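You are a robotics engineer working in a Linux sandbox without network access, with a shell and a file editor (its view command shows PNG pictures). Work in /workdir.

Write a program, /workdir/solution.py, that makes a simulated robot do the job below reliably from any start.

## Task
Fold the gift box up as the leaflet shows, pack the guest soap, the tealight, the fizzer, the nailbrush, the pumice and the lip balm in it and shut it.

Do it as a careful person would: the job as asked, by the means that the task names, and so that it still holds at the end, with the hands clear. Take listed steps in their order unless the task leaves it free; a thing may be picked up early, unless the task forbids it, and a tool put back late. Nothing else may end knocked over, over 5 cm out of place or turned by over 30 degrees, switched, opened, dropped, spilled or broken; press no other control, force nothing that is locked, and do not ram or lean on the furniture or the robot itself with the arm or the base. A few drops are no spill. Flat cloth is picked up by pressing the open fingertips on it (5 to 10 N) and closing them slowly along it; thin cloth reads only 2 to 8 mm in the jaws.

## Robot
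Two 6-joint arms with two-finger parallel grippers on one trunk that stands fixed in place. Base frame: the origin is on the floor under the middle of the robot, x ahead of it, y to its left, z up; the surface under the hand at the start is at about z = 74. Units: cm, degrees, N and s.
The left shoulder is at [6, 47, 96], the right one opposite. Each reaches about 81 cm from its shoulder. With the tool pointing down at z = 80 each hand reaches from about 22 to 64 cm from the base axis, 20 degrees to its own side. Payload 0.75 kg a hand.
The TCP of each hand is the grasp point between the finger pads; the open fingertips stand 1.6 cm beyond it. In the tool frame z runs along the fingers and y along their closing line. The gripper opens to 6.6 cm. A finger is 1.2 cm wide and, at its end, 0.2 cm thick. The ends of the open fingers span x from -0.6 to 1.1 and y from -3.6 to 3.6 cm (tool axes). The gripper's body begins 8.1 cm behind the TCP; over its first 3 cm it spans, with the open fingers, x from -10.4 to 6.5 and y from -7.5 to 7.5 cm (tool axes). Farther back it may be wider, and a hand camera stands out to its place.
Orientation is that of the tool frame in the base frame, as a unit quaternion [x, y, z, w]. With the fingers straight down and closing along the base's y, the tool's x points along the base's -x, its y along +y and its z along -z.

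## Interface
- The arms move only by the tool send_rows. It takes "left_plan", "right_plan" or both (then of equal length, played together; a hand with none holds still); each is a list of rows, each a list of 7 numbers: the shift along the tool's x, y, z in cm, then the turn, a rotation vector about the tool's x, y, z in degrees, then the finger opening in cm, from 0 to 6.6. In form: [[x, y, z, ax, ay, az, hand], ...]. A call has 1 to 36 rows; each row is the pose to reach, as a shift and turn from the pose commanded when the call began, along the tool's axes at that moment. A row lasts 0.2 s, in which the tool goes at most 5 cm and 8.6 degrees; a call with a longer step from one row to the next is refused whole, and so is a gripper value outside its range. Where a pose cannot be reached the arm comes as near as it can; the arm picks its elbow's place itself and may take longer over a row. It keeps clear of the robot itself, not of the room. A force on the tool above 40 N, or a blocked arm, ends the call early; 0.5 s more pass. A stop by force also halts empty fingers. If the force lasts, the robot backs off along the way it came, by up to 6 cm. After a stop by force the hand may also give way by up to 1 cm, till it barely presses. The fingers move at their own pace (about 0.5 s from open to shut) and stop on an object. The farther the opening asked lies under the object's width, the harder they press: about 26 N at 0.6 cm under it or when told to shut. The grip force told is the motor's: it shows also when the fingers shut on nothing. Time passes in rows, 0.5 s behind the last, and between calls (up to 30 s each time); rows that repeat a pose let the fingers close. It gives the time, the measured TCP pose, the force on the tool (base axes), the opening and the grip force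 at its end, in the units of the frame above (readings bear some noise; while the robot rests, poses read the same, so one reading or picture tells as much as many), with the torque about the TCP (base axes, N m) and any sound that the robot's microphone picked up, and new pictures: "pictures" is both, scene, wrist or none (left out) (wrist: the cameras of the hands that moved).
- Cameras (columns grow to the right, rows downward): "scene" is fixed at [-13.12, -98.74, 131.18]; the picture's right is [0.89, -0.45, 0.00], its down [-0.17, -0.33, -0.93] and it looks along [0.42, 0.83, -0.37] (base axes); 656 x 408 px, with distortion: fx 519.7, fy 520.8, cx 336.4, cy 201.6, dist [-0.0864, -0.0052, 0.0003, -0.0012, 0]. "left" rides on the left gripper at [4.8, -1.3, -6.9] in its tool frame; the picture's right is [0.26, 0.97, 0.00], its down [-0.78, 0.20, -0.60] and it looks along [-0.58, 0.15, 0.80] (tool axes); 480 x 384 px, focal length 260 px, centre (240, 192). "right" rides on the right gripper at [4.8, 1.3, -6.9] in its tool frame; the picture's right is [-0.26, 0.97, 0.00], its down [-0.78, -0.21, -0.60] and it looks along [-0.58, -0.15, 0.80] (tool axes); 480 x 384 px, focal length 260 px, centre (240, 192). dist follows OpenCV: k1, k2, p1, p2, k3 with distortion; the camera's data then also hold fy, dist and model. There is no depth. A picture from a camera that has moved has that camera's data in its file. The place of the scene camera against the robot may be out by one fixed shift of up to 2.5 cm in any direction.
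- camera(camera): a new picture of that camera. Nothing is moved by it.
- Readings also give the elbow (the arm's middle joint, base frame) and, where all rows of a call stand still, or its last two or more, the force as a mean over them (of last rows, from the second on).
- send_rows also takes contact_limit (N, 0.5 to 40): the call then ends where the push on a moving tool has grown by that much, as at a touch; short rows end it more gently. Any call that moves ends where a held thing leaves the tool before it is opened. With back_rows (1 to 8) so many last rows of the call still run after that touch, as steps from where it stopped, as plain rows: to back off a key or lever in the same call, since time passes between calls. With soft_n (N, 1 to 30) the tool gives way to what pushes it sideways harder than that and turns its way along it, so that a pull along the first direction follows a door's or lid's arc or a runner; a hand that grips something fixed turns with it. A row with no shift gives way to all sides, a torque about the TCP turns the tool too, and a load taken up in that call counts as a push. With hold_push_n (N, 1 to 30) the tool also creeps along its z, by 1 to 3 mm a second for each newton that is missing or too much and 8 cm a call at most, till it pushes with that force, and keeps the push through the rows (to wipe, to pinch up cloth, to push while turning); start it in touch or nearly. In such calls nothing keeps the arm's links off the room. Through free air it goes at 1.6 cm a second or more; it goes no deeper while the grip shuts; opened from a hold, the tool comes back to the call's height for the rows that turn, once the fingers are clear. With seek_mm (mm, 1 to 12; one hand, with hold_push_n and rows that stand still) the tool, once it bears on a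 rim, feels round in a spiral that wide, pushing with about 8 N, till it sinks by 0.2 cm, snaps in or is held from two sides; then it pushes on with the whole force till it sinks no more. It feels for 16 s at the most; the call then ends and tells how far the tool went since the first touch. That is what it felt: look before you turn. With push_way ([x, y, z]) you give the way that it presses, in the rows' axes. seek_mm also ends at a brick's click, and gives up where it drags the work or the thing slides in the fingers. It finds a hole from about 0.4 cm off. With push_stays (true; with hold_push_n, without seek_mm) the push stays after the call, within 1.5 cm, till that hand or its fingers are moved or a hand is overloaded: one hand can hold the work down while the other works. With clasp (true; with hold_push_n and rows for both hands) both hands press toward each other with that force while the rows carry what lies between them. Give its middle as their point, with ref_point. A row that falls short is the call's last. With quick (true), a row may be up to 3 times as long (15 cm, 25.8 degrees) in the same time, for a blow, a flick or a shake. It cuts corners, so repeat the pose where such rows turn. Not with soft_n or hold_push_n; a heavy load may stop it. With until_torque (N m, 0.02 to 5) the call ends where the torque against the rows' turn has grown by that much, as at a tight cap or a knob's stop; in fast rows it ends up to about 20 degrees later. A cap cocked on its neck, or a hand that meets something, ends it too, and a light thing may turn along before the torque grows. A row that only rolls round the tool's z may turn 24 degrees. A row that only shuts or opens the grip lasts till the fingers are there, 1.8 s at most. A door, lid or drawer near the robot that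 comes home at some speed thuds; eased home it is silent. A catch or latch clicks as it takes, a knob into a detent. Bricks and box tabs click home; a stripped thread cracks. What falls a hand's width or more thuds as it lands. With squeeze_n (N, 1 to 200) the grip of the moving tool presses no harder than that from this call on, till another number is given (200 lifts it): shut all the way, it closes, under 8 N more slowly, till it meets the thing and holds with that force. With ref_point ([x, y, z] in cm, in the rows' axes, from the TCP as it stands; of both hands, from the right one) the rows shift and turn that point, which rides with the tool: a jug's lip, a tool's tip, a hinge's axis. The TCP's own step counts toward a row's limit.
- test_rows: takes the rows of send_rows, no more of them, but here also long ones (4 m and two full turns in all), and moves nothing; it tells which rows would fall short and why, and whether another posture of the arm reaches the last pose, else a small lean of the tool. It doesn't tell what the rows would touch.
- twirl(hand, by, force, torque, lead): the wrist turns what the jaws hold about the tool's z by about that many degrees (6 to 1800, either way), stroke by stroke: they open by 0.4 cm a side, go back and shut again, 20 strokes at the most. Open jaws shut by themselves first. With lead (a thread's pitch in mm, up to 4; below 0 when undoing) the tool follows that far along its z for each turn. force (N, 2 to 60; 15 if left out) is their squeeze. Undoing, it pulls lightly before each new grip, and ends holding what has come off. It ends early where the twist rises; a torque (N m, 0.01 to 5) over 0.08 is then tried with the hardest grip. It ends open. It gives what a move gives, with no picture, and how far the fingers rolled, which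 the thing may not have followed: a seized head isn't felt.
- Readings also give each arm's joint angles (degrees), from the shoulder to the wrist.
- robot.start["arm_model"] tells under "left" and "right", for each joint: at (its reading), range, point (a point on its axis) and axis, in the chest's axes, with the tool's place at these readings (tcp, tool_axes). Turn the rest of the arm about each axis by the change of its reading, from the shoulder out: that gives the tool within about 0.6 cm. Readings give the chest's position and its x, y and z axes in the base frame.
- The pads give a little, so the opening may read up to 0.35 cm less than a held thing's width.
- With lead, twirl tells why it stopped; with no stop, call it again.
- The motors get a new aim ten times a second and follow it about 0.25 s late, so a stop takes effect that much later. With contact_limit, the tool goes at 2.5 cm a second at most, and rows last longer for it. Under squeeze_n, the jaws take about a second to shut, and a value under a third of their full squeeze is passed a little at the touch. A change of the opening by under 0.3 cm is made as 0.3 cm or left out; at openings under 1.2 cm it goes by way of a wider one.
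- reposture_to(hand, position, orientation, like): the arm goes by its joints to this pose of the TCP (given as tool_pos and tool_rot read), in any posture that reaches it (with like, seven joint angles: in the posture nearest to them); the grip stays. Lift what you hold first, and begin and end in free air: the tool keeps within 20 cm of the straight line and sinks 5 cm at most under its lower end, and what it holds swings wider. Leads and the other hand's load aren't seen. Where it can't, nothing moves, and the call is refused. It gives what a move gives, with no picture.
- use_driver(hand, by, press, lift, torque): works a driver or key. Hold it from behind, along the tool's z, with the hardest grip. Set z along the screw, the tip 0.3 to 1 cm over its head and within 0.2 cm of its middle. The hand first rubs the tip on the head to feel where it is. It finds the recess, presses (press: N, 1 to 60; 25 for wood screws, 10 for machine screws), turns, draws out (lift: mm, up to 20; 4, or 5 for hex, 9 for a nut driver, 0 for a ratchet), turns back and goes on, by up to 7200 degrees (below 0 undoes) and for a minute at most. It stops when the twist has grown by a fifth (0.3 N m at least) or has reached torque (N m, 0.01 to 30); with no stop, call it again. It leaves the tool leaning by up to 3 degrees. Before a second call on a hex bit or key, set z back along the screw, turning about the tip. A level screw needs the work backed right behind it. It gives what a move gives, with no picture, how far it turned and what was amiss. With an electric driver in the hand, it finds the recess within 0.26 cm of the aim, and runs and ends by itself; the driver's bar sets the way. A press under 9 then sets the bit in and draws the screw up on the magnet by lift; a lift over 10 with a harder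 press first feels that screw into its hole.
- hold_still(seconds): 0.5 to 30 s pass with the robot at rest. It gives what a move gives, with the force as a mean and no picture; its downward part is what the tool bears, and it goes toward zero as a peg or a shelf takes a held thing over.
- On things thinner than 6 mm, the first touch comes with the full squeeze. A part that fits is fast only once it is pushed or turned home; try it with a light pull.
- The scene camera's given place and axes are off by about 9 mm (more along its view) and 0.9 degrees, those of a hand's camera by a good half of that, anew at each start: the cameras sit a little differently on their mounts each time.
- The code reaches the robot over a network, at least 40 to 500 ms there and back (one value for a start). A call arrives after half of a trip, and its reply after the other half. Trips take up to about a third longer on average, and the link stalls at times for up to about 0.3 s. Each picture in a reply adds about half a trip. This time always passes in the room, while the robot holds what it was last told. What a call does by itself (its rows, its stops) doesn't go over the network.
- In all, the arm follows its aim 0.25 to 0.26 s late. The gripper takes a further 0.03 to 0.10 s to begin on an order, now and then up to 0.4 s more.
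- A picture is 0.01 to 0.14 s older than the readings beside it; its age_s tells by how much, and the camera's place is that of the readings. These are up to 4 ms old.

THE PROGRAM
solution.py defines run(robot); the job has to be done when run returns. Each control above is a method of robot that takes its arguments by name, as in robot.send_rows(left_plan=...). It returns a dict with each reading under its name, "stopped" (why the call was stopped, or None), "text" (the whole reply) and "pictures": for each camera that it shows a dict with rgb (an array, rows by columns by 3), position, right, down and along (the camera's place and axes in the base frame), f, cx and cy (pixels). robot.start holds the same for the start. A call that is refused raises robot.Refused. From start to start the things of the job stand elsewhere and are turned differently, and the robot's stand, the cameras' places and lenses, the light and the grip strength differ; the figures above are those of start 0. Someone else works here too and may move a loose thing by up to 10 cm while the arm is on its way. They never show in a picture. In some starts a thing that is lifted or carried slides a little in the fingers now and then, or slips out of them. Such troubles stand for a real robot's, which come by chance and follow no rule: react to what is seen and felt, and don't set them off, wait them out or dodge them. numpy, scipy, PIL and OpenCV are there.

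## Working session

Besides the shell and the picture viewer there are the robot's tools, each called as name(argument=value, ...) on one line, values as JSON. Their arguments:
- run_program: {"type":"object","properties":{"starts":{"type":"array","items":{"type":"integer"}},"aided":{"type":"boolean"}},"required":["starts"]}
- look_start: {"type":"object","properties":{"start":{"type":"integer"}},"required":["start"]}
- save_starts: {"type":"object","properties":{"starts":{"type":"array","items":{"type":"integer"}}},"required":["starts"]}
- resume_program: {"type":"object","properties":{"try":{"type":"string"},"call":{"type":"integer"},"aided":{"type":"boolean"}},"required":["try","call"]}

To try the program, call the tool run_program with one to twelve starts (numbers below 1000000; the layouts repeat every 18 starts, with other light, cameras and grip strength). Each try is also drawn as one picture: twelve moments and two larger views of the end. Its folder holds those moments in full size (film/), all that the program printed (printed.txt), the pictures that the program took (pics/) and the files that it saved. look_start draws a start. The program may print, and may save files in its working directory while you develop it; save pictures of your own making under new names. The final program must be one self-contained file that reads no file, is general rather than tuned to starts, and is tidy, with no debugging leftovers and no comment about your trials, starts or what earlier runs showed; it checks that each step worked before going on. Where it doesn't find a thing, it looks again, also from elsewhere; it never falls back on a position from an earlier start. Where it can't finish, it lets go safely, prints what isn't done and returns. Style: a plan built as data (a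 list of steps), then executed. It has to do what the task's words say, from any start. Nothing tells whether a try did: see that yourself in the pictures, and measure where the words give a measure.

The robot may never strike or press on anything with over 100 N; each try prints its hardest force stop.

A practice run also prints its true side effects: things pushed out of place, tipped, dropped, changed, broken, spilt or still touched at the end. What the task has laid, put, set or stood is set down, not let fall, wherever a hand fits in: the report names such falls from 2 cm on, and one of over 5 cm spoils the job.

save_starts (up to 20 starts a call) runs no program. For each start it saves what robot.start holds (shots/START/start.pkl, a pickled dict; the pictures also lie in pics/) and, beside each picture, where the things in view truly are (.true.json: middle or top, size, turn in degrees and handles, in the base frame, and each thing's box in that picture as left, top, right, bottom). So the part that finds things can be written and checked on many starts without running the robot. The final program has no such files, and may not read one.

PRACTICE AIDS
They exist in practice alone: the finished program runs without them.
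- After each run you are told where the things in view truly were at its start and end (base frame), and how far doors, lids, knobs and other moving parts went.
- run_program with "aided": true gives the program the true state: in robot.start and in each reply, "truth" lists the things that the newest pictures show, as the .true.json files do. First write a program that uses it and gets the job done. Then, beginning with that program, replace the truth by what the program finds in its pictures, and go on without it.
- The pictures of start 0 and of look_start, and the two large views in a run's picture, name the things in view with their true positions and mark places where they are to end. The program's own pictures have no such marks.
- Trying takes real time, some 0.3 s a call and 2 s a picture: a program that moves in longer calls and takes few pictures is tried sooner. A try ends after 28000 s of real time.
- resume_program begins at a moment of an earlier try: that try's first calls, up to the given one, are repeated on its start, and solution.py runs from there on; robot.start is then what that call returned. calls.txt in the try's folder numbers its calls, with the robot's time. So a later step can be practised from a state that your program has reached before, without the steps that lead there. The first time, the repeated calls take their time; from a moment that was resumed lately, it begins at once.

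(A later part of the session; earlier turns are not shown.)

```bash
cd /workdir && cat src/h_stroke.py src/i_folds.py
```

```text
# ---------------------------------------------------------------- strokes: fingertip paths with forces

NONE = np.zeros(3)


class Touch(NamedTuple):
    """A fingertip's place on a path, the box as it is then, the force, the way into what is touched, the opening,
    the hand's turn from that of the stroke, and how far up the finger the card may bear."""
    point: np.ndarray
    box: Box
    force: np.ndarray = NONE
    into: np.ndarray = -UP
    opening: float = 0.0
    pitch: np.ndarray = np.eye(3)
    span: float = 0.0


class Stroke(NamedTuple):
    """A path, the turns of the hand that may do it, the way its working finger faces (none if both work alike),
    the panels it works on, by how much the fingers may be short of room, and the range that each joint wants spare."""
    touches: list
    turns: np.ndarray
    facing: np.ndarray = UP
    panels: tuple = ()
    slack: float = 1e-3
    spare: float = 28.0

    def pose(self, touch, turns):
        """The fingertips' pose at a touch, for one turn of the hand or many."""
        side = -np.sign(turns[..., 1] @ self.facing)[..., None]
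        rots = touch.pitch @ turns
        x, y, z = np.moveaxis(touch.into @ rots, -1, 0)
        thick = np.maximum(y * side[..., 0], 0) if touch.opening > 0 else np.abs(y)
        flank = np.maximum(0.21 * x, -0.35 * x) + 0.41 * thick - z
        bulge = 0.47 * np.abs(x) + 0.26 * thick + touch.span * np.maximum(flank, 0)
        return touch.point - side * rots[..., 1] * touch.opening / 2 - touch.into * bulge[..., None], rots


def ramps(facing, tilts, yaws=(0,), spins=range(-50, 51, 5)):
    """Turns of the hand in which the inner face of a finger looks a level way, tilted up like a ramp."""
    down = [np.array([[0, s, 0], [s, 0, 0], [0, 0, -1]]) for s in (1, -1)]
    return np.array([rot_z(heading(facing) + yaw) @ rot_y(-tilt) @ rot_x(spin) @ hand
                     for tilt in tilts for yaw in yaws for spin in spins for hand in down])


def pointers(leans, toward=(1, 0), spread=180):
    """Turns of the hand in which the fingers lean toward a level way, give or take a spread."""
    return np.array([leaning(heading(toward) + azimuth, lean, roll) for lean in leans
                     for azimuth in np.arange(-spread, spread + 1, 15) for roll in range(-180, 180, 20)])


def swept(stroke, turn_of_hand, arm=None):
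    """The balls of a hand along a stroke; with an arm, where it is told to be as it presses."""
    balls = []
    for touch in stroke.touches:
        pose, shape = stroke.pose(touch, turn_of_hand), hand_balls(touch.opening)
        pose = arm.pressing(*pose, touch.force) if arm and touch.force.any() else pose
        balls.append(np.column_stack([placed(shape, *pose), shape[:, 3]]))
    return np.concatenate(balls)


def rank(arm, stroke, things):
    """The turns of the hand in which an arm can do a stroke, best first, with how good each is (0 to 1)."""
    turns, worth = stroke.turns, np.ones(len(stroke.turns))
    for touch in stroke.touches:
        worth = np.minimum(worth, arm.reach(*stroke.pose(touch, turns))[1] / (0.9 * stroke.spare) - 0.11)
    for touch in stroke.touches:
        turns, worth = turns[worth > 0], worth[worth > 0]
        fine, rough = room(*stroke.pose(touch, turns), touch.opening, touch.box.blocks() + things,
                           touch.box.blocks(stroke.panels) + things)
        worth = np.minimum(worth, np.minimum((fine / stroke.slack + 1) / 2, rough / 2))
    turns, worth = turns[worth > 0], worth[worth > 0]
    order = np.argsort(-worth, kind="stable")
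    return turns[order], worth[order]


def cast(arms, work, holds, things):
    """Share a stroke and one of some holds, the earlier the better, out between the arms.
    Gives the worth, the working arm, both hands' turns and the hold."""
    best = 0, None, None, None, None
    for arm, other in (arms, arms[::-1]):
        turns, worth = rank(arm, work, things)
        paths = {}
        for place, hold in enumerate(holds):
            liking = 0.8 ** place
            if not len(turns) or liking * worth[0] <= best[0]:
                break
            held, held_worth = rank(other, hold, things)
            shape = hand_balls(hold.touches[-1].opening)
            balls = placed(shape, *hold.pose(hold.touches[-1], held))
            for k in np.unique(np.geomspace(1, len(turns), 16).astype(int) - 1):
                if not len(held) or liking * worth[k] <= best[0]:
                    break
                if k not in paths:
                    paths[k] = np.concatenate([swept(work, turns[k]), swept(work, turns[k], arm) - (0, 0, 0, 1.5)])
                gaps = (cdist(balls.reshape(-1, 3), paths[k][:, :3]) - paths[k][:, 3]).min(1).reshape(len(held), -1)
                both = liking * np.minimum(np.minimum(held_worth, worth[k]), (gaps - shape[:, 3]).min(1) / 3)
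                if both.max() > best[0]:
                    best = both.max(), arm, turns[k], held[both.argmax()], hold
    return best


# ---------------------------------------------------------------- the strokes that fold the box

def torque(panel, angle, rest=0.0):
    """What a crease resists with at an angle, in N cm; up to where it was bent before, it is a spring."""
    rest = max(rest, 0.0)
    before = 13 + rest / 0.6
    return (PANELS[panel].half * np.interp(max(angle, before), (13, 90, 160), (3.2, 3.5, 5.6))
            * np.clip((angle - rest) / (before - rest), 0.05, 1))


def bearing(box, point, rise, force, states):
    """The touches of a hold: open fingers above a point shut and press on it, clear of the box in some states."""
    return [Touch(point + rise * UP, box, opening=WIDE_OPEN), Touch(point + rise * UP, box),
            *(Touch(point + 0.7 * UP, state) for state in (*states, box)),
            Touch(point, box, -5 * UP), Touch(point, box, -force * UP)]


def holding(box, x, y, force, states=()):
    """Shut fingers that press the card to the table."""
    return Stroke(bearing(box, box.point(x, y, CARD), 8, force, states), pointers((20, 30, 38)))


def sliding(box, place):
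    """Shut fingers press on the middle of the flat blank and draw it over the table."""
    end = box.at(place)
    begin, stop = box.point(0, 5, CARD), end.point(0, 5, CARD)
    pull = 2.5 * unit(stop - begin) - 7 * UP
    return Stroke([*bearing(box, begin, 8, 7, ())[:3], Touch(begin, box, -7 * UP),
                   Touch(begin, box, pull), Touch(stop, end, pull), Touch(stop, end, -7 * UP),
                   Touch(stop + 0.7 * UP, end), Touch(stop + 7 * UP, end)], pointers((20, 30, 38)))


def carrying(box, side, place):
    """The fingers take a standing side and lead the box over the table."""
    def at(share, opening, out=2.4):
        spin = share * wrap(place[2] - box.place[2])
        state = box.at((*(box.place + share * (place - box.place))[:2], box.place[2] + spin))
        return Touch(state.on(side, 2.4) + (out - 2.4) * UP, state, opening=opening, pitch=rot_z(spin))

    touches = [at(0, WIDE_OPEN, 9), at(0, 3, 8), at(0, 3), *(at(share, 0.01) for share in np.linspace(0, 1, 5)), at(1, 3), at(1, 3, 8)]
    return Stroke(touches, ramps(box.way(1, 0), (0,), spins=range(-40, 41, 5)), NONE, (side,))


def prying(box, panel, along, hinge, push, overhang):
    """A finger slides up to a flat panel's edge, sinks its pad below it, pushes on it, lifts it and lets it down.
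    Where the edge hangs over that of the table, the finger sinks without being pressed."""
    length, away = PANELS[panel].length, 1.3
    out = box.bent({hinge: 0, panel: 0}).frame(panel)[1][:, 0]
    edge = box.on(panel, length, along, -CARD / 2) * (1, 1, 0) + TABLE * UP
    lever = (edge - box.frame(hinge)[0]) @ out
    down, sink = (5, 5) if overhang else (2, 20)
    touches = [Touch(edge + away * out + 6 * UP, box), Touch(edge + away * out + UP, box),
               Touch(edge + away * out, box, -6 * UP), Touch(edge + 0.6 * out, box, -(down + 1) * UP - 4 * out),
               *(Touch(edge, box, -force * UP - push * out) for force in (down, sink, down))]
    for a in (4, 8, 12, 17, 24, 32):
        state = box.bent({hinge: box.angles[hinge] + a})
        point = edge + state.on(panel, length, along) - box.on(panel, length, along)
        touches.append(Touch(point, state, (torque(hinge, a) / lever + 4 - down - push * sin(a)) * UP - push * out,
                             pitch=turn(min(1.5 * a, 15) * np.cross(UP, out))))
    touches += [touches[-1]._replace(force=NONE), Touch(point + (away + 1.2) * out, box),
                Touch(edge + (away + 0.2) * out + 2 * UP, box)]
    touches = [touch._replace(opening=WIDE_OPEN) for touch in touches]
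    return Stroke(touches, ramps(-out, (5,)), -out, (panel,))


def bending(box, panel, along, angle):
    """A finger gets under a panel's raised edge, carries it up and over, and goes back."""
    length, begin = PANELS[panel].length, box.angles[panel]
    out = box.bent({panel: 0}).frame(panel)[1][:, 0]

    def at(a, share=1.0):
        state = box.bent({panel: a})
        normal = state.frame(panel)[1][:, 2]
        if a < 90:
            point = state.on(panel, length, along, -CARD / 2)
            return Touch(point - UP * min(1.5, point[2] - TABLE - 0.1), state, share * torque(panel, a, begin) / length * normal)
        return Touch(state.on(panel, length - 1.5, along, -CARD / 2), state,
                     share * torque(panel, a, begin) / (length - 1.2) * normal, normal)

    under = at(min(begin, 89), 0).point
    start = [Touch(under + 1.5 * out + 6 * UP, box), Touch(under + 1.5 * out, box), Touch(under, box, -5 * out)]
    over = [at(a) for a in (30, 45, 60, 75) if a > begin + 5] + [at(a) for a in np.linspace(90, angle, 5)]
    back = [at(angle - 25, 0.5), at(angle - 50, 0.2), at(angle - 80, 0), at(angle - 100, 0)]
    back.append(back[-1]._replace(point=back[-1].point + 5 * UP))
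    touches = [touch._replace(opening=WIDE_OPEN) for touch in start + over + back]
    return Stroke(touches, ramps(-out, (8, 14, 20, 28), (0, -12, 12)), -out, (panel,))


def sweeping(box, ear, angle):
    """Shut fingers push an ear round its upright crease, low and far out so that its side stays, and go back."""
    side, radius = PANELS[ear].parent, PANELS[ear].length - 1.3

    def at(a, away=0.0, push=1.0):
        state = box.bent({ear: a})
        crease, axes = state.frame(ear)
        point = crease + radius * axes[:, 0] - (CARD / 2 + away) * axes[:, 2]
        return Touch(point - 0.9 * UP, state, push * torque(ear, a, begin) / radius * axes[:, 2], axes[:, 2], span=1.8)

    begin = box.angles[ear]
    first, last = at(begin, 1.5, 0), at(angle - 85, 0.8, 0)
    touches = [at(a) for a in np.linspace(begin + 5, angle, 8)] + [at(angle - 25, 0, 0.5), at(angle - 50, 0, 0), last]
    touches = [first._replace(point=first.point + 6 * UP), first, *touches]
    done = box.bent({ear: 90, side: 90})
    inward, end = done.frame(side)[1][:, 2], np.sign(PANELS[ear].crease[1]) * 6.3
    for along, off, force in ((1.7 * end, 2, 0), (end, 2, 0), (end, CARD / 2, 4), (end, 2, 0)):
        touches.append(Touch(done.on(side, 3.2, along, -off), done, force * inward, inward, span=1.8))
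    touches.append(touches[-1]._replace(point=touches[-1].point + 5 * UP))
    return Stroke(touches, pointers((30, 38, 45), -box.bent({ear: 0}).frame(ear)[1][:, 0], 15), UP, (ear, side))


def rolling(box):
    """One finger raises the front wall and turns the inner wall over; with the other it pinches the two together."""
    out = box.way(0, -1)
    under, rest = box.point(0, -17.3, 0.3), box.angles["wall top"] + box.angles["inner wall"]

    def tilted(angle):
        return turn(angle * np.cross(UP, out))

    touches = [Touch(under + 1.5 * out + 6 * UP, box, pitch=tilted(40)), Touch(under + 1.5 * out, box, pitch=tilted(40)),
               Touch(under, box, -2 * out, pitch=tilted(40))]
    for wall, opening in ((25, 0), (40, 1.5), (55, 3.0), (72, 4.5)):
        now = box.bent(rolled(wall, 13))
        touches.append(Touch(now.on("inner wall", 4.63, 0, -CARD / 2) - 1.6 * UP, now,
                             3.3 * now.frame("inner wall")[1][:, 2], -UP, opening, tilted(40)))
    for fold, tilt in ((30, 40), (50, 40), (70, 35), (90, 25), (110, 10), (128, 0), (143, 0)):
        now = box.bent(rolled(90, fold))
        lever = np.interp(fold, (30, 110, 143), (3.3, 3.4, 4.4))
        normal, point = now.frame("inner wall")[1][:, 2], now.on("inner wall", lever, 0, -CARD / 2)
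        force = 24 / lever * normal * torque("inner wall", fold, rest) / torque("inner wall", fold)
        opening = ((box.point(0, -7.55) - point) @ out) / cos(tilt) + np.interp(fold, (30, 50, 110), (2, 1.2, 0))
        if fold > 90:
            force = force * UP - 5 * out
        touches.append(Touch(point, now, force, normal, opening, tilted(tilt)))
    for opening, press in ((3.3, 7), (2.5, 2), (1.8, 0), (1.2, 0)):
        touches.append(Touch(box.point(0, opening - 7.55, CARD), now, -press * UP - 4 * out, opening=opening))
    return Stroke(touches, ramps(out, (0,), spins=range(-30, 31, 5)), out, ("front wall", "wall top", "inner wall"))


def locking(box):
    """The fingers shut on the doubled front wall, take it higher up, push its tabs home and press on its top."""
    def at(z, opening, force=0.0):
        return Touch(box.point(0, opening / 2 - 7.15, z), box, -force * UP, opening=opening)

    top = box.point(0, -6.85, 5.1)
    return [at(0.4, 0.01), at(0.4, 1.6), at(2.2, 1.6), at(2.2, 0.01), at(2, 0.01, 8), at(2, 0.01, 14), at(2, 0.01, 20),
            at(1.6, 0.01), at(1.6, 2.4), at(7.5, 2.4), Touch(top + 2 * UP, box), Touch(top, box, -8 * UP),
            Touch(top, box, -16 * UP), Touch(top + 5 * UP, box)]


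def on_lid(box, wall, lid, reach, force, away=0.0):
    """Shut fingers on the lid's outer face."""
    state = box.bent({"back wall": wall, "lid": lid})
    normal = state.frame("lid")[1][:, 2]
    return Touch(state.on("lid", reach, 0, -CARD / 2 - away), state, force * normal, normal)


def under_lid(box, wall, lid, force, away=0.0):
    """Shut fingers with the lid's end on their back."""
    state = box.bent({"back wall": wall, "lid": lid})
    point = state.on("lid", PANELS["lid"].length, 0, -CARD / 2) + box.way(0, away - 1, -2.3)
    return Touch(np.maximum(point, (-np.inf, -np.inf, TABLE + 0.1)), state, force * state.frame("lid")[1][:, 2])


def hoisting(box, wing):
    """The fingers take a wing and swing the lid up by it, so that the back wall's crease bends and not the lid's."""
    facing = box.way(1, 0)

    def at(wall, opening, out=2.2, force=0.0):
        state = box.bent({"back wall": wall, "lid": box.angles["lid"] + force})
        axes = state.frame("lid")[1]
        return Touch(state.on(wing, out, 1.2) - facing * opening / 2, state, force * (axes[:, 2] + axes[:, 0]), -UP, opening,
                     turn(0.5 * wall * facing))

    begin = box.angles["back wall"]
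    touches = [at(begin, 3, 8), at(begin, 3), at(begin, 0.01)]
    touches += [at(wall, 0.01, force=2.5) for wall in np.linspace(begin + 8, 62, 6)]
    touches += [at(48, 0.01), at(32, 0.01), at(32, 3), at(32, 3, 8)]
    return Stroke(touches, ramps(facing, (0,), spins=range(-35, 36, 5)), facing, (wing,))


def uprighting(box):
    """The way up from where the lid rests: under its end and down its face, till the back wall stands."""
    wall, lid = box.angles["back wall"], box.angles["lid"]
    first = under_lid(box, wall, lid, 0, 3.5) if wall + lid < 60 else on_lid(box, wall, lid, 11.5, 0, 2)
    touches = [first._replace(point=first.point + box.way(0, 2, 8)), first]
    touches += [under_lid(box, slope - lid - 4, lid + 4, 1.5) for slope in (40, 54) if slope > wall + lid + 4]
    touches += [on_lid(box, slope - lid - 6, lid + 6, reach, force)
                for slope, reach, force in ((68, 11.5, 2), (78, 9, 2.5), (86, 7, 3)) if slope > wall + lid + 6]
    return touches + [on_lid(box, 90, lid + 10, 5, 4), on_lid(box, 90, max(lid + 14, 25), 4.5, 6)]


def raising(box):
    """Shut fingers raise the lid till the back wall stands, and let it sink back."""
    touches = uprighting(box)
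    touches += [on_lid(box, 75, 8, 7, 1), on_lid(box, 62, 6, 11.5, 0), under_lid(box, 42, 5, 0, 3)]
    touches.append(touches[-1]._replace(point=touches[-1].point + box.way(0, 2, 8)))
    return Stroke(touches, pointers((46, 52, 58), box.way(0, -1), 30), UP, ("lid", "flap"))


def steadying(box, x, force, states):
    """Shut fingers that press on the front wall's top from outside."""
    return Stroke(bearing(box, box.point(x, -7.25, 5.0), 5, force, states), pointers((38, 45, 52), box.way(0, 1), 45))


def shutting(box):
    """Shut fingers push the lid from behind, over and down."""
    touches = uprighting(box) + [on_lid(box, 90, lid, reach, force) for lid, reach, force in (
        (40, 4.5, 7), (50, 5.5, 6), (60, 6, 5), (70, 6, 7), (75, 6, 7), (79, 6, 7), (85, 6, 12), (92, 6, 20))]
    touches.append(on_lid(box, 90, 92, 6, 0, 6))
    return Stroke(touches, pointers((46, 52, 58), box.way(0, -1), 30), UP, ("lid", "flap", "back wall"))


def tucking(box):
    """Shut fingers fold back the flap of the lowered lid and go down with it."""
    def at(lid, flap, reach, force, away=0.0):
        state = box.bent({"back wall": 90, "lid": lid, "flap": flap})
        normal = state.frame("flap")[1][:, 2]
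        return Touch(state.on("flap", reach, 0, -CARD / 2 - away), state, force * normal, normal)

    lid, flap = box.angles["lid"], box.angles["flap"]
    return [Touch(box.point(0, -10.5, 8.5), box), at(lid, flap, 3, 0, 1.2), at(lid, flap, 3, 0),
            *(at(lid, angle, 3, 0.1 * (angle - 66)) for angle in (80, 90, 100, 108, 112)),
            at(70, 110, 2.6, 4), at(75, 107, 2.2, 4), at(79, 104, 1.6, 4)]


def handling(box, point, turns, opening):
    """The fingers come down on both sides of a point of a floor."""
    return Stroke([Touch(point + rise * UP, box, opening=opening) for rise in (8.5, 3, 0.35)], turns, NONE, (), 0.5, 14)
```

```bash
cd /workdir && cat src/j_work.py
```

```text
# ---------------------------------------------------------------- moving among the things on the table

HOME = vec(25, -5, 90, 0, 80, 0)
UNCHARTED = vec(72, 0, 88), np.eye(3), vec(14, 40, 14)


class Bench:
    """Both hands at the box: what is known of the table, and the moves that all steps are made of."""

    def __init__(self, hands):
        self.hands = hands
        self.box = None
        self.doubts = dict.fromkeys(PANELS, 0.0)
        self.edge = 38.0
        self.leaflet = UNCHARTED
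        self.wares = {}
        self.packed = {}
        self.holder = None
        self.depth = dict.fromkeys(hands.arms, 0.0)
        self.turned, self.tried = None, []

    def things(self, without=None):
        """What stands on the table beside the box, as blocks."""
        return [self.leaflet] + [WARES[name].block(place) for name, place in self.wares.items() if name != without]

    def blocks(self, spare=0.0):
        return [(middle, axes, half + spare) for middle, axes, half in self.box.blocks() + self.things()]

    # ------------------------------------------------------------ through free air

    def leg(self, arm, begin, end, opening, blocks):
        """A free course between two postures, with the shoulder raised as far as it has to be, or None."""
        times = np.linspace(0, 1, 17)
        for lift in (0, 5, 12, 22, 32):
            course = begin + np.outer(times, end - begin) - np.outer(lift * np.sin(np.pi * times), (0, 1, 0, 0, 0, 0))
            tips, rots = map(np.array, zip(*map(arm.pose, course)))
            free = np.min([*room(tips, rots, opening, blocks), apart(tips, rots, opening, self.hands.other(arm))], 0)
            if np.all(free > np.minimum(1.5, np.minimum(free[0] + 4 * times, free[-1] + 4 - 4 * times)) - 0.05):
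                return course

    def route(self, arm, q, opening, spare):
        """Rows that take an arm through free air to these readings, or None; the fingers move in the middle of the way."""
        blocks = self.blocks(spare)

        def ways_out(joints, gap):
            """Courses that lead from a posture into freer air."""
            yield [joints[None]]
            tip, rot = arm.pose(joints)
            for way in (6 * UP, -7 * rot[:, 2], 6 * UP - 8 * rot[:, 2], 14 * UP, 16 * UP - 12 * rot[:, 2]):
                there, margin = arm.reach(tip + way, rot)
                first = self.leg(arm, joints, there, gap, blocks) if margin > 0 else None
                if first is not None:
                    yield [first]
                    second = self.leg(arm, there, np.append(HOME[:5], there[5]), gap, blocks)
                    if second is not None:
                        yield [first, second]

        ends = [], []
        for options in zip_longest(ways_out(arm.aim, arm.opening), ways_out(q, opening)):
            for side, option in enumerate(options):
                if option is None:
                    continue
                ends[side].append(option)
                for out, back in product(*([option] if k == side else ends[k] for k in (0, 1))):
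                    middle = self.leg(arm, out[-1][-1], back[-1][-1], max(opening, arm.opening), blocks)
                    if middle is not None:
                        parts = ([(course, arm.opening) for course in out] + [(middle, opening)]
                                 + [(course[::-1], opening) for course in back[::-1]])
                        return [row for course, gap in parts if len(course) > 1
                                for row in self.hands.follow(arm, course, gap)]

    def play(self, plans, rest=0, **options):
        if not self.hands.play(plans, rest, **options):
            raise Failed(self.hands.reply["stopped"] or "a hand fell short of its path")

    def travel(self, arm, q, opening, spare=0.0, picture=False):
        """Take an arm to these readings; the other one makes way unless it holds the box."""
        if self.holder and self.holder[0] is arm:
            self.let_go()
        self.hands.anchor(arm)
        rows, other = self.route(arm, q, opening, spare), self.hands.other(arm)
        if rows is None and not self.holder:
            self.hands.anchor(other)
            self.play({other: self.route(other, np.append(HOME[:5], other.aim[5]), other.opening, spare)})
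            rows = self.route(arm, q, opening, spare)
        if rows is None:
            raise Failed("the %s hand finds no free way" % arm.name)
        self.play({arm: rows}, 2 * picture, pictures="wrist" if picture else None)

    def park(self, arm):
        if np.abs(arm.aim - HOME)[:5].max() > 1:
            self.travel(arm, np.append(HOME[:5], arm.aim[5]), arm.opening)

    def withdraw(self, arm):
        """Open the fingers on what they hold and lift the hand out, the way that has the most room."""
        opening = max(arm.opening, min(arm.gap + 1, WIDE_OPEN) if arm.gap > 0.12 else 0)
        tip, rot = arm.pose()
        options = [(sum(min(room(tip + share * way, rot, opening, self.blocks())) for share in (0.3, 0.6, 1)), k, way)
                   for k, way in enumerate((6 * UP, -6 * rot[:, 2], 4 * UP - 3 * rot[:, 2], *(4 * UP + 3 * np.cross(UP, w)
                                            for w in (rot[:, 0], -rot[:, 0], rot[:, 1], -rot[:, 1]))))
                   if arm.reach(tip + way, rot)[1] > 0]
        arm.steady = False
        if options and min(room(tip, rot, opening, self.blocks())) < 3:
            self.hands.move(arm, [(tip, rot, opening)] * 3 + [(tip + max(options)[2], rot)], 5, squeeze_n=200)

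    def recover(self):
        """Bring both hands into free air, the holding one last."""
        arms = sorted(self.hands.arms, key=lambda arm: arm.steady)
        self.holder, self.depth = None, dict.fromkeys(arms, 0.0)
        for move, arm in product((self.withdraw, self.park), arms):
            with suppress(Failed, self.hands.robot.Refused):
                move(arm)

    # ------------------------------------------------------------ keeping the box in sight

    def expect(self, angles, doubt):
        self.box = self.box.bent(angles)
        self.doubts |= dict.fromkeys(angles, doubt)

    def glance(self, arm, search=False):
        """Follow the box in the picture that an arm's camera has now. Says whether it fits."""
        view = self.hands.view(arm)
        box, doubts, share = track(view, self.box, self.doubts, 0.7)
        if share < 0.5 and search:
            place = match_box(view.card_map(), self.box, view.camera[0], 13, 45)
            box, doubts, share = track(view, self.box.at(place), self.doubts, 1.2)
        if share >= 0.5:
            self.box, self.doubts = box, {name: doubt and max(doubt, 2.0) for name, doubt in doubts.items()}
        return share >= 0.5

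    def look(self, *panels, busy=None):
        """Look at the box, from elsewhere if need be, till it is made out and the angles of some panels are known."""
        arms = [arm for arm in self.hands.arms if arm is not busy and not arm.steady]
        used = []
        for _ in range(4):
            targets = np.concatenate([self.box.corners(name) for name in ("base", *panels)])
            options = []
            for arm in arms:
                q, eyes, seen = vantages(arm, self.hands.other(arm), targets, self.blocks(), (25, 32, 39))
                worth = seen.mean(1) - 0.002 * np.abs(q - arm.aim).max(1)
                for name in panels:
                    sight = self.box.on(name, PANELS[name].length) - eyes
                    worth += 15 * np.abs(sight @ self.box.frame(name)[1][:, 0]) / np.sum(sight ** 2, 1) / len(panels)
                for eye in used:
                    worth -= np.exp(-np.linalg.norm(eyes - eye, axis=1) / 10)
                options += [(worth.max(), arm, q[worth.argmax()], eyes[worth.argmax()])] if len(q) else []
            if not options:
                break
            _, arm, q, eye = max(options, key=lambda option: option[0])
            used.append(eye)
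            self.travel(arm, q, WIDE_OPEN, picture=True)
            if self.glance(arm, search=True) and all(self.doubts[name] < 5 for name in panels):
                return
        raise Failed("the box is not made out")

    def arrive(self, arm, stroke, turn_of_hand):
        """Take a hand to the start of a stroke, and make sure that the box still lies where it did."""
        planned = self.box.place
        self.enter(arm, stroke, turn_of_hand, picture=True)
        if not self.glance(arm):
            self.look()
            self.check_place(planned)
            if not self.holder:
                self.park(self.hands.other(arm))
            self.enter(arm, stroke, turn_of_hand)
        self.check_place(planned)

    def check_place(self, planned):
        if np.linalg.norm(wrap(self.box.place - planned) / (1.5, 1.5, 8)) > 1:
            raise Failed("the box has moved")

    def scout(self, arm, targets, count, ranges):
        """Views from which an arm's camera covers some points of the table."""
        q, _, seen = vantages(arm, self.hands.other(arm), targets, self.blocks(), ranges)
        wanted = np.ones(len(targets))
        for _ in range(min(count, len(q))):
            k = (seen @ wanted / len(targets) - 0.0006 * np.abs(q - arm.aim).max(1)).argmax()
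            self.travel(arm, q[k], WIDE_OPEN, picture=True)
            wanted[seen[k]] *= 0.2
            seen[np.abs(q - q[k]).max(1) < 25] = False
            yield self.hands.view(arm)

    # ------------------------------------------------------------ in touch

    def aim(self, arm, stroke, turn_of_hand, touch):
        tip, rot = stroke.pose(touch, turn_of_hand)
        return *arm.pressing(tip + self.depth[arm] * UP, rot, touch.force), touch.opening

    def run(self, arm, stroke, turn_of_hand, touches, speed=5.0, rest=1, **options):
        """Play touches of a stroke, while the holding hand leans against their level push."""
        plans = {arm: []}
        for touch in touches:
            rows = self.hands.line(arm, [self.aim(arm, stroke, turn_of_hand, touch)], speed, (plans[arm] or [None])[-1])
            plans[arm] += rows
            if self.holder and self.holder[0] is not arm:
                other, hold, held = self.holder
                press = hold.touches[-1]
                press = press._replace(force=press.force - touch.force * (0.6, 0.6, 0))
                begin = plans[other][-1][0] if plans.setdefault(other, []) else other.aim
                end = other.reach(*self.aim(other, hold, held, press)[:2])[0]
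                plans[other] += [(begin + (end - begin) * (k + 1) / len(rows), other.opening) for k in range(len(rows))]
        self.play({mover: rows for mover, rows in plans.items()
                   if mover is arm or max(np.abs(q - mover.aim).max() for q, _ in rows) > 0.15}, rest, **options)

    def miss(self, arm, stroke, touch):
        """How far the fingertip is from where a touch wants it."""
        tip, rot = arm.pose()
        return tip - self.depth[arm] * UP - stroke.pose(touch, touch.pitch.T @ rot)[0]

    def drive(self, arm, stroke, turn_of_hand, touches):
        """Play touches one by one and adapt the push so that the fingertip keeps up."""
        extra = 0.0
        for k, touch in enumerate(touches + touches[-1:] * 3):
            way = unit(touch.force)
            self.run(arm, stroke, turn_of_hand, [touch._replace(force=touch.force + extra * way)], 6.0, 0)
            lag = -self.miss(arm, stroke, touch) @ way
            if k >= len(touches) - 1 and lag < 0.25:
                break
            give = (arm.pose(arm.joints + arm.give(arm.joints) @ way)[0] - arm.pose()[0]) @ way
            extra = np.clip(extra + 0.6 * lag / give, -0.7 * np.linalg.norm(touch.force), 14)

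    def enter(self, arm, stroke, turn_of_hand, **options):
        first = stroke.touches[0]
        self.travel(arm, arm.reach(*stroke.pose(first, turn_of_hand))[0], first.opening, **options)

    def let_go(self):
        """The holding hand leaves the box."""
        if self.holder:
            arm, hold, turn_of_hand = self.holder
            self.park(self.hands.other(arm))
            arm.steady, self.holder = False, None
            self.run(arm, hold, turn_of_hand, [hold.touches[-2], hold.touches[-3], hold.touches[1]], 8, 0)
        self.depth = dict.fromkeys(self.hands.arms, 0.0)

    # ------------------------------------------------------------ bringing the box to where the hands can work

    def can_go(self, place):
        """Whether the box stays on the table and off the other things, at a place and on its way there."""
        rim = (edge_points(self.box, np.arange(0, len(EDGE_POINTS), 4))[0] - self.box.point(0, 0))
        step = vec(*(place - self.box.place)[:2], wrap(place[2] - self.box.place[2]))
        gaps = [distance(rim @ rot_z(share * step[2]).T + self.box.point(0, 0) + share * step * (1, 1, 0),
                         self.things()).min() for share in np.linspace(0, 1, 7)]
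        return place[0] > self.edge + 6.5 and min(gaps) >= min(gaps[0], 1.0)

    def ferry(self, place):
        """The best worth, arm, stroke and turn of the hand with which the box is taken to a place."""
        sides = [side for side in ("right side", "left side") if self.box.angles[side] > 75]
        options = [(0.0, None, None, None)]
        for arm, stroke in product(self.hands.arms, [carrying(self.box, side, place) for side in sides]
                                   or [sliding(self.box, place)]):
            turns, worth = rank(arm, stroke, self.things())
            options += [(worth[0], arm, stroke, turns[0])] if len(turns) else []
        return max(options, key=lambda option: option[0])

    def station(self, worth_at, liked):
        """A place that the box can be taken to, near a liked one, that is worth more than the present one, or None.
        The liked one is given for a lid toward the robot's right."""
        here, flat = self.box.place, max(self.box.angles["right side"], self.box.angles["left side"]) <= 75
        places = np.array(list(product(np.arange(34, 52, 1.5), np.arange(-15, 16, 2.5), np.arange(140, 221, 10.0))))
        costs = np.linalg.norm((places - liked) / (2, 5, 12), axis=1)
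        if cos(here[2]) > 0:
            places = places * (1, -1, -1) + (0, 0, 180)
        if flat:
            costs[np.abs(wrap(places[:, 2] - here[2])) > np.abs(wrap(places[:, 2] - here[2])).min()] = np.inf
            places[:, 2] = here[2]
        costs += 0.3 * np.linalg.norm(wrap(places - here) / (2, 5, 12), axis=1)
        costs[np.linalg.norm(wrap(places - here) / (1, 1, 5), axis=1) < 1] = np.inf
        best, tried = (worth_at(self.box) + 0.03, None), 0
        while best[0] < 0.33 and tried < 40 and np.isfinite(costs.min()):
            place = places[costs.argmin()]
            costs[costs.argmin()] = np.inf
            if self.can_go(place):
                tried += 1
                worth = worth_at(self.box.at(place))
                if worth > best[0] and self.ferry(place)[0] > 0.1:
                    best = worth, place
                costs += (0.8 if worth < 0.1 else 0.2) * np.exp(-np.sum((wrap(places - place) / (2, 5, 12)) ** 2, 1))
        return best[1]

    def shift(self, place):
        _, arm, stroke, turn_of_hand = self.ferry(place)
        self.park(self.hands.other(arm))
        self.arrive(arm, stroke, turn_of_hand)
        touches = stroke.touches[1:]
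        self.run(arm, stroke, turn_of_hand, touches[:1], 8, 1)
        self.run(arm, stroke, turn_of_hand, touches[1:2], 8, 0)
        self.run(arm, stroke, turn_of_hand, touches[2:3], 3, 3)
        begin = arm.pose()[0]
        try:
            self.run(arm, stroke, turn_of_hand, touches[3:-2], 4, 2)
        finally:
            done = np.linalg.norm(arm.pose()[0] - begin) / (np.linalg.norm(touches[-3].point - touches[2].point) + 1e-6)
            self.box = self.box.at(place if done > 0.8 else self.box.place + done * wrap(place - self.box.place))
        self.run(arm, stroke, turn_of_hand, touches[-2:-1], 3, 2)
        self.run(arm, stroke, turn_of_hand, touches[-1:], 8, 0)
        self.look()

    def settle(self, worth_at, liked):
        """Leave the box where it is if the place is worth enough, else take it to a better one."""
        self.let_go()
        for enough in (0.25, 0.15, 0.1):
            place = None if worth_at(self.box) >= enough else self.station(worth_at, liked)
            if place is None:
                return
            self.shift(place)

    def prepare(self, make, liked):
        """Bring the box to where the stroke and a hold that make gives can be done, put the hold on and bring the
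        working hand to its start. Gives that arm and its turn, which is unlike those that failed at this step."""
        @cache
        def shared(box):
            work, holds = make(box)
            if work is None:
                return 0, None
            fresh = np.ones(len(work.turns), bool)
            for failed in self.tried:
                fresh &= np.einsum("nij,ij->n", work.turns, rot_z(box.place[2]) @ failed) < 1 + 2 * cos(12)
            work = work._replace(turns=work.turns[fresh])
            holds = [hold for hold in holds if hold.touches[-1].point[0] > self.edge + 1]
            return *cast(self.hands.arms, work, holds, self.things()), work

        self.settle(lambda box: shared(box)[0], liked)
        if shared(self.box)[1] is None:
            self.tried = []
            raise Failed("no way is found for the hands")
        _, arm, turn_of_hand, held, hold, work = shared(self.box)
        other = self.hands.other(arm)
        self.turned = rot_z(-self.box.place[2]) @ turn_of_hand
        self.park(arm)
        self.arrive(other, hold, held)
        shift = self.box.point(0, 0) - hold.touches[0].box.point(0, 0)
        hold = hold._replace(touches=[touch._replace(point=touch.point + shift) for touch in hold.touches])
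        self.run(other, hold, held, hold.touches[1:2] * 2 + hold.touches[-3:-2], 10)
        self.run(other, hold, held, hold.touches[-2:], 3)
        self.holder, other.steady = (other, hold, held), True
        self.arrive(arm, work, turn_of_hand)
        return arm, turn_of_hand
```

```bash
cd /workdir && cat src/k_steps.py src/l_plan.py
```

```text
# ---------------------------------------------------------------- the steps

def chart_table(bench):
    """Calibrate on the flat box, then find the table's edge, the leaflet and the things to pack."""
    place, views = survey(bench.hands)
    bench.box = Box(place)
    for arm in bench.hands.arms:
        bench.park(arm)
    for arm in bench.hands.arms:
        views += bench.scout(arm, table_side(arm, 24), 3, (36, 44, 52))
        bench.park(arm)
    chart = Chart(views, 0, bench.edge)
    bench.edge = min(chart.near_edge(), place[0] - 8)
    bench.leaflet = chart.leaflet(bench.edge)
    bench.wares = find_wares(views, WARES, bench.edge, bench.blocks())
    for name in WARES:
        if name not in bench.wares:
            search(bench, name)


def table_side(arm, edge):
    return np.array([(x, -arm.sign * y, TABLE) for x in np.arange(edge, 77, 4) for y in range(10, 55, 4)])


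def side_of(panel):
    return 1 if panel.startswith("right") else -1 if panel.startswith("left") else 0


def overhang(bench, box, panel, along):
    """Whether a flat panel's edge hangs over that of the table; None where the two are too close to tell."""
    ends = [box.on(panel, PANELS[panel].length + away, along)[0] - bench.edge for away in (0, 1.3)]
    return True if max(ends) < -1.2 else False if min(ends) > 1 else None


def pry(bench, arm, turn_of_hand, panel, along, hinge, push):
    """Lift a flat panel by its edge till its crease keeps it off the table."""
    for aside, harder in ((0, 0), (0, 0), (0.7, 2), (-0.7, 0), (0, 3), (0.7, -2)):
        hanging = bool(overhang(bench, bench.box, panel, along))
        stroke = prying(bench.box, panel, along + aside, hinge, push + harder, hanging)
        touches = stroke.touches
        bench.run(arm, stroke, turn_of_hand, touches[1:3])
        if not hanging:
            bench.depth[arm] += np.clip(bench.miss(arm, stroke, touches[2])[2], -0.8, 0.8)
        bench.run(arm, stroke, turn_of_hand, touches[3:7])
        at_edge = bench.miss(arm, stroke, touches[6])
        bench.run(arm, stroke, turn_of_hand, touches[7:13], 1.2)
        slipped = (bench.miss(arm, stroke, touches[12]) - at_edge) @ stroke.facing > 1.5
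        bench.run(arm, stroke, turn_of_hand, touches[13:] + touches[:1], 8, 2, pictures="wrist")
        bench.expect({hinge: bench.box.angles[hinge] + (0 if slipped else 9)}, 8)
        if slipped and bench.glance(arm) and bench.box.angles[hinge] < 3:
            continue
        bench.look(hinge)
        if lifted(bench.box, panel):
            return
        bench.enter(arm, stroke, turn_of_hand)
    raise Failed("the %s stays flat" % hinge)


def lifted(box, panel):
    return box.on(panel, PANELS[panel].length, 0, -CARD / 2)[2] > TABLE + 0.5


def fold_up(bench, panel, along, holds, bend, least, station):
    """Pry a panel up and bend it so far over that it springs back to at least an angle."""
    if bench.box.angles[panel] >= least:
        return
    if bench.box.angles[panel] > 60:
        bend = min(bend + 10, 170)

    def make(box):
        stroke, hanging = bending(box.bent({panel: max(box.angles[panel], 12)}), panel, along, bend), overhang(
            bench, box, panel, along)
        if not lifted(box, panel):
            first = prying(box, panel, along, panel, 10, hanging)
            stroke = None if hanging is None else first._replace(touches=first.touches + stroke.touches)
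        return stroke, [holding(box, -side_of(panel) * x, y, 23) for x, y in holds]

    arm, turn_of_hand = bench.prepare(make, station)
    if not lifted(bench.box, panel):
        pry(bench, arm, turn_of_hand, panel, along, panel, 10)
    for _ in range(3):
        stroke = bending(bench.box, panel, along, bend)
        bench.enter(arm, stroke, turn_of_hand)
        bench.expect({panel: 0.6 * (bend - 13)}, 90)
        bench.run(arm, stroke, turn_of_hand, stroke.touches[1:-10])
        bench.expect({ear: -20 for ear in family(panel)[1:]}, 45)
        bench.drive(arm, stroke, turn_of_hand, stroke.touches[-10:-5])
        bench.run(arm, stroke, turn_of_hand, stroke.touches[-5:])
        bench.look(panel)
        if bench.box.angles[panel] >= least or not lifted(bench.box, panel):
            break
        if bench.box.angles[panel] > least - 25:
            bend = min(bend + (least + 4 - bench.box.angles[panel]) / 0.6, 172)
    if bench.box.angles[panel] < least - 3:
        raise Failed("the %s springs back too far" % panel)


def turn_in(bench, ear, station):
    """Sweep an ear in so far that it springs back to about square."""
    end = np.sign(PANELS[ear].crease[1])
    side, bend = PANELS[ear].parent, 155
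    if bench.doubts[ear] > 5:
        bench.look(ear)
    if bench.box.angles[ear] >= 78:
        return
    arm, turn_of_hand = bench.prepare(lambda box: (sweeping(box, ear, bend), [
        holding(box, -side_of(ear) * x, -end * y, 15) for x, y in ((2, 2), (4, 3.5), (0, 4))]), station)
    for _ in range(3):
        stroke = sweeping(bench.box, ear, bend)
        bench.enter(arm, stroke, turn_of_hand)
        bench.expect({ear: 50}, 100)
        bench.expect({side: bench.box.angles[side]}, 6)
        bench.run(arm, stroke, turn_of_hand, stroke.touches[1:10], 8, 3)
        bench.run(arm, stroke, turn_of_hand, stroke.touches[10:], 7)
        bench.expect({ear: 88}, 100)
        bench.look(ear)
        if bench.box.angles[ear] >= 78:
            return
        bend = min(bend + 8, 170)
    raise Failed("the %s springs back too far" % ear)


def front_locked(box):
    return box.angles["front wall"] > 82 and box.angles["wall top"] + box.angles["inner wall"] > 168


def lock_front(bench, station):
    """Raise the front wall, roll its inner half over the ears and click its tabs into the base."""
    if front_locked(bench.box):
        return
    if not lifted(bench.box, "inner wall"):
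        arm, turn_of_hand = bench.prepare(lambda box: (prying(box, "inner wall", 0, "front wall", 8, False),
                                                       [holding(box, 0, y, 20) for y in (4, 6)]), station)
        pry(bench, arm, turn_of_hand, "inner wall", 0, "front wall", 8)
    arm, turn_of_hand = bench.prepare(lambda box: (rolling(box), [holding(box, 0, y, 22) for y in (1, 3, 5)]), station)
    stroke, touches = rolling(bench.box), locking(bench.box)

    def run(part, speed=3, rest=1, **options):
        """The wall comes and goes between the fingers, which the robot takes for a thing that was lost."""
        for _ in range(3):
            try:
                return bench.run(arm, stroke, turn_of_hand, part, speed, rest, **options)
            except Failed as trouble:
                if "left the tool" not in str(trouble):
                    raise
                part = part[-1:]

    bench.hands.clicks = 0
    bench.expect(rolled(50, 70), 90)
    run(stroke.touches[1:7])
    for touch in stroke.touches[7:]:
        run([touch])
    run(touches[:1], rest=3)
    run(touches[1:3], 5, 2)
    run(touches[3:4], rest=5, squeeze_n=10)
    for touch in touches[4:7]:
        run([touch], rest=2)
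        if bench.hands.clicks > 1:
            break
    run(touches[7:9], 5, 2, squeeze_n=200)
    run(touches[9:11], 5, 3)
    if bench.hands.clicks:
        run(touches[11:13], rest=2)
    run(touches[13:], 6)
    bench.look("front wall")
    if not front_locked(bench.box):
        raise Failed("the front wall is not locked")


def with_base_holds(stroke):
    """A stroke on the lid and holds on the base that are out of the lid's way."""
    states = sorted((touch.box for touch in stroke.touches), key=lid_slope)[-3:]
    return stroke, [holding(stroke.touches[0].box, 0, y, 18, states) for y in (-2, 0)] + [
        steadying(stroke.touches[0].box, 0, 18, states)]


def lid_slope(box):
    return box.angles["back wall"] + box.angles["lid"]


def raise_back(bench, wing, station):
    """Swing the lid up by a wing to start the back wall's crease, then push the back wall upright."""
    if lid_slope(bench.box) < 14:
        arm, turn_of_hand = bench.prepare(lambda box: with_base_holds(hoisting(box, wing)), station)
        stroke = hoisting(bench.box, wing)
        bench.expect({"back wall": 22}, 30)
        bench.expect({"lid": 0}, 2)
        for first, last, rest in ((1, 2, 1), (2, 3, 4), (3, 9, 1), (9, 11, 0), (11, 12, 3), (12, 13, 0)):
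            bench.run(arm, stroke, turn_of_hand, stroke.touches[first:last], rest=rest)
        bench.look("back wall", "lid")
        if lid_slope(bench.box) < 14:
            raise Failed("the back wall stays flat")
    if lid_slope(bench.box) < 35:
        arm, turn_of_hand = bench.prepare(lambda box: with_base_holds(raising(box)), station)
        stroke = raising(bench.box)
        bench.expect({"back wall": 40}, 25)
        bench.expect({"lid": 5, "flap": bench.box.angles["flap"]}, 4)
        bench.run(arm, stroke, turn_of_hand, stroke.touches[1:-4])
        bench.run(arm, stroke, turn_of_hand, stroke.touches[-4:], 8)
        bench.look("back wall", "lid")
        if lid_slope(bench.box) < 35:
            raise Failed("the back wall sinks back")


def lid_shut(box):
    return box.angles["back wall"] > 80 and box.angles["back wall"] + box.angles["lid"] > 174


def shutting_strokes(box):
    stroke = shutting(box)
    return stroke, [steadying(box, 0, 18, [touch.box for touch in stroke.touches[-9:-6]])]


def shut_lid(bench, station):
    """Push the lid over, tuck its flap in behind the front wall and press it down."""
    if lid_shut(bench.box):
        return
    arm, turn_of_hand = bench.prepare(shutting_strokes, station)
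    stroke = shutting(bench.box)
    other, hold, held = bench.holder
    bench.run(arm, stroke, turn_of_hand, stroke.touches[1:-6], 4)
    crease = (arm.pose()[0] - bench.box.point(0, 7.3, 4.84)) @ rot_z(bench.box.place[2])
    bench.expect({"back wall": 90, "lid": 94.6 - heading((-crease[1], crease[2]))}, 3)
    other.steady, bench.holder = False, None
    bench.run(other, hold, held, [hold.touches[-3], tucking(bench.box)[0]], 6, 2, pictures="wrist")
    bench.glance(other)
    stroke, tuck = shutting(bench.box), tucking(bench.box)
    bench.run(other, hold, held, tuck[1:3], 4)
    for touch in tuck[3:-3]:
        bench.run(other, hold, held, [touch], 3)
    for touches in zip(stroke.touches[-6:-3], tuck[-3:]):
        ends = {mover: mover.reach(*bench.aim(mover, path, turned, touch)[:2])[0]
                for mover, path, turned, touch in zip((arm, other), (stroke, hold), (turn_of_hand, held), touches)}
        bench.play({mover: [(mover.aim + (q - mover.aim) * share, 0) for share in (0.33, 0.67, 1)]
                    for mover, q in ends.items()}, 1)
    bench.run(other, hold, held, tuck[:1], 5)
    for touch in stroke.touches[-3:]:
        bench.run(arm, stroke, turn_of_hand, [touch], 3)
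    bench.expect({"back wall": 88, "lid": 93, "flap": 86}, 6)
    bench.park(other)
    bench.look("lid")
    if not lid_shut(bench.box):
        raise Failed("the lid does not stay shut")


# ---------------------------------------------------------------- packing

GRIP = 10


def sight_ware(bench, views, name):
    """Note where views show a thing, and any other that is not packed yet. Says whether they show it."""
    names = [other for other in WARES if other not in bench.packed]
    found = find_wares(views, names, bench.edge, bench.box.blocks() + [bench.leaflet])
    bench.wares |= {other: place for other, place in found.items() if other == name or other not in bench.wares
                    or np.hypot(*(place - bench.wares[other])[:2]) < 12}
    return name in found


def search(bench, name):
    """Look for a thing round where it last lay, then all over the table. Says whether it was found."""
    areas = [(arm, table_side(arm, bench.edge + 2), 4, (30, 38, 46)) for arm in bench.hands.arms]
    if name in bench.wares:
        last = vec(*bench.wares[name][:2], TABLE)
        areas.sort(key=lambda area: area[0].sign * last[1])
        areas.insert(0, (areas[0][0], last + np.array(list(product((-8, 0, 8), (-8, 0, 8), (0,)))), 2, (28, 35, 42)))
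    for arm, *area in areas:
        bench.park(bench.hands.other(arm))
        if any(sight_ware(bench, [view], name) for view in bench.scout(arm, *area)):
            return True
    return False


def slot_place(box, slot):
    return vec(*box.point(*slot[:2])[:2], box.place[2] + slot[2])


def lean_of(turns):
    """How far hands lean about their closing line, toward their camera's side or away from it."""
    return np.round(np.degrees(np.arcsin(turns[..., 2, 0])))


class Haul(NamedTuple):
    """A thing's way from the table to a target on a floor; the fingers close across it, or askew by an angle."""
    name: str
    target: np.ndarray
    floor: float
    skew: float = 0

    @property
    def width(self):
        return WARES[self.name].size[1 if abs(self.skew) < 45 else 0]

    def held_by(self, arm):
        return -0.6 < arm.gap - self.width < 0.6 + abs(self.skew) / 30

    def stroke(self, box, place, floor, play):
        yaws = range(0, 360, 15) if WARES[self.name].round else (0, 180)
        turns = ramps(rot_z(place[2] + self.skew)[:, 1], (0,), yaws, range(0, 46, 9))
        return handling(box, vec(*place[:2], floor), turns, min(self.width + play + abs(self.skew) / 25, WIDE_OPEN))

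    def taking(self, box, place):
        return self.stroke(box, place, TABLE, 2.4)

    def putting(self, box):
        return self.stroke(box, self.target, self.floor, 0.5)


def share_haul(bench, box, haul):
    """The best worth, arm and turns of its hand for a haul; the hand leans alike at both ends."""
    best = 0.0, None, None, None
    things = bench.things(haul.name)
    inside = [WARES[other].block(slot_place(box, slot)) for other, slot in bench.packed.items()]
    for arm in bench.hands.arms:
        takes, taking = rank(arm, haul.taking(box, bench.wares[haul.name]), things)
        if len(takes):
            puts, putting = rank(arm, haul.putting(box), things + inside)
            worth = (0.8 * np.minimum(taking[:, None], putting) + 0.1 * (taking[:, None] + putting)
                     - 0.002 * np.abs(lean_of(puts))) * (lean_of(takes)[:, None] == lean_of(puts))
            if worth.size and worth.max() > best[0]:
                i, k = np.unravel_index(worth.argmax(), worth.shape)
                best = worth.max(), arm, takes[i], puts[k]
    return best


def carry_ware(bench, haul):
    """Take a thing from the table and set it down at a target. Gives the arm, which is left above it."""
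    name = haul.name
    for _ in range(4):
        _, arm, take, put = share_haul(bench, bench.box, haul)
        if arm is None:
            raise Failed("no way is found to move the %s" % name)
        planned = bench.wares[name]
        bench.park(bench.hands.other(arm))
        bench.enter(arm, haul.taking(bench.box, planned), take, picture=True)
        if not sight_ware(bench, [bench.hands.view(arm)], name) and not search(bench, name):
            raise Failed("the %s is not found" % name)
        twist = wrap(2 * (bench.wares[name] - planned)[2]) / 2
        if np.hypot(*(bench.wares[name] - planned)[:2]) < 1.5 and abs(twist) < 15:
            break
    else:
        raise Failed("the %s does not lie still" % name)
    stroke, take = haul.taking(bench.box, bench.wares[name]), rot_z(twist) @ take
    above, near, down = stroke.touches
    bench.enter(arm, stroke, take)
    bench.run(arm, stroke, take, [near, down], 7, 2)
    bench.run(arm, stroke, take, [down._replace(opening=0.01)], rest=7, squeeze_n=GRIP)
    if not haul.held_by(arm):
        raise Failed("the %s is not in the fingers" % name)
    bench.run(arm, stroke, take, [above._replace(opening=0.01)], 10, 0)
    stroke = haul.putting(bench.box)
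    above, near, down = stroke.touches
    bench.travel(arm, arm.reach(*stroke.pose(above, put))[0], 0.01, 1.5)
    bench.run(arm, stroke, put, [touch._replace(opening=0.01) for touch in (near, down._replace(force=-1.5 * UP))], 6, 2)
    if not haul.held_by(arm):
        raise Failed("the %s has slipped out" % name)
    bench.run(arm, stroke, put, [down], rest=3)
    bench.run(arm, stroke, put, [near, above], 8, 0, squeeze_n=200)
    bench.run(arm, stroke, put, [above._replace(opening=WIDE_OPEN)], rest=3, pictures="wrist")
    return arm


def fetch(bench, name):
    """Move a thing that the hand reaches only at a slant to a free spot nearer to its arm."""
    place = bench.wares[name]
    spots = np.array(list(product(np.arange(bench.edge + 7, 54, 2), np.sign(place[1]) * np.arange(20, 50, 2), (TABLE,))))
    spots = spots[distance(spots, bench.box.blocks() + bench.things(name)) > 7]
    spots = spots[np.argsort(np.hypot(spots[:, 0] - 44, np.abs(spots[:, 1]) - 38))[:12:4]]
    hauls = [Haul(name, vec(*spot[:2], angle), TABLE, skew) for spot in spots for angle, skew in (
        [(0, 0)] if WARES[name].round else product((0, 45, -45, 90), (0, 15, -15, 30, -30, 90, 78, 102)))]
    if not hauls:
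        raise Failed("there is no free spot for the %s" % name)
    haul = max(hauls, key=lambda h: share_haul(bench, bench.box, h)[0] / (1 + abs(h.skew) / 60))
    carry_ware(bench, haul)
    bench.wares[name] = haul.target * (1, 1, not WARES[name].round)


def pack(bench, name, slot):
    """Lay a thing in its place in the box."""
    def haul(box):
        return Haul(name, slot_place(box, slot), TABLE + CARD)

    if name not in bench.wares and not search(bench, name):
        raise Failed("the %s is not found" % name)
    stroke = haul(bench.box).taking(Box((-100, 0, 0)), bench.wares[name])
    upright = stroke._replace(turns=stroke.turns[np.abs(lean_of(stroke.turns)) < 20])
    if max(rank(arm, upright, bench.things(name))[1].max(initial=0) for arm in bench.hands.arms) < 0.2:
        fetch(bench, name)
    lid_side = bench.wares[name][1] * bench.box.way(0, 1)[1] > 0
    bench.settle(lambda box: share_haul(bench, box, haul(box))[0], (37, -7 if lid_side else 7, 180))
    arm = carry_ware(bench, haul(bench.box))
    del bench.wares[name]
    bench.packed[name] = slot
    bench.glance(arm)


# ---------------------------------------------------------------- the plan

class Step(NamedTuple):
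    what: str
    action: Callable
    arguments: tuple = ()


MIDDLE = 40, 0, 180
SLOTS = {"guest soap": (-4.6, 3.0, 90), "tealight": (5.5, -2.4, 0), "fizzer": (1.1, -2.4, 0),
         "nailbrush": (0.0, 3.0, 90), "pumice": (4.7, 3.0, 90), "lip balm": (-4.3, -3.0, 0)}


def make_plan(box):
    """The steps of the job. Each fold names the place of the box at which the arms reach it best."""
    near, far = ("right", "left") if cos(box.place[2]) < 0 else ("left", "right")
    side_holds, wing_holds, flap_holds = ((3, 0), (6, 0)), ((3, 17), (3, 14), (0, 13)), ((0, 15), (0, 13.5))
    return [
        Step("fold up the near side", fold_up, (near + " side", 0, side_holds, 163, 85, (42, 0, 180))),
        Step("fold up the far side", fold_up, (far + " side", 0, side_holds, 163, 85, (37, 0, 180))),
        *(Step("turn in the %s front ear" % side, turn_in, (side + " front ear", MIDDLE)) for side in (far, near)),
        Step("roll the front wall over and lock it", lock_front, (MIDDLE,)),
        *(Step("turn in the %s back ear" % side, turn_in, (side + " back ear", MIDDLE)) for side in (far, near)),
        Step("fold the far wing of the lid", fold_up, (far + " wing", -0.8, wing_holds, 168, 89, (40, 8, 170))),
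        Step("fold the flap of the lid", fold_up, ("flap", 0, flap_holds, 118, 58, (40, 8, 175))),
        Step("fold the near wing of the lid", fold_up, (near + " wing", -0.8, wing_holds, 168, 89, (40, 10, 188))),
        Step("raise the back wall", raise_back, (near + " wing", MIDDLE)),
        *(Step("pack the " + name, pack, (name, slot)) for name, slot in SLOTS.items()),
        Step("shut the lid", shut_lid, (MIDDLE,))]


def attempt(bench, step, tries=4):
    """Do a step; after a trouble get the hands clear, look again and go on from what is seen."""
    bench.tried = []
    for count in range(tries):
        bench.turned = None
        try:
            if count and bench.box:
                bench.look(*(name for name, doubt in bench.doubts.items() if doubt > 5))
            step.action(bench, *step.arguments)
            return True
        except (Failed, bench.hands.robot.Refused) as trouble:
            print("Trying to %s: %s." % (step.what, trouble))
            bench.tried += [] if bench.turned is None else [bench.turned]
            bench.recover()
    return False


def finish(bench):
    bench.let_go()
    for arm in bench.hands.arms:
        bench.park(arm)


def run(robot):
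    bench = Bench(Hands(robot))
    if not attempt(bench, Step("find the box and the things", chart_table)):
        print("Nothing is done: the box was not found.")
        return
    plan = make_plan(bench.box)
    while plan and attempt(bench, plan[0]):
        plan.pop(0)
    attempt(bench, Step("take the hands clear", finish), 1)
    print("Not done: %s." % "; ".join(step.what for step in plan) if plan else "The box is folded, packed and shut.")
```

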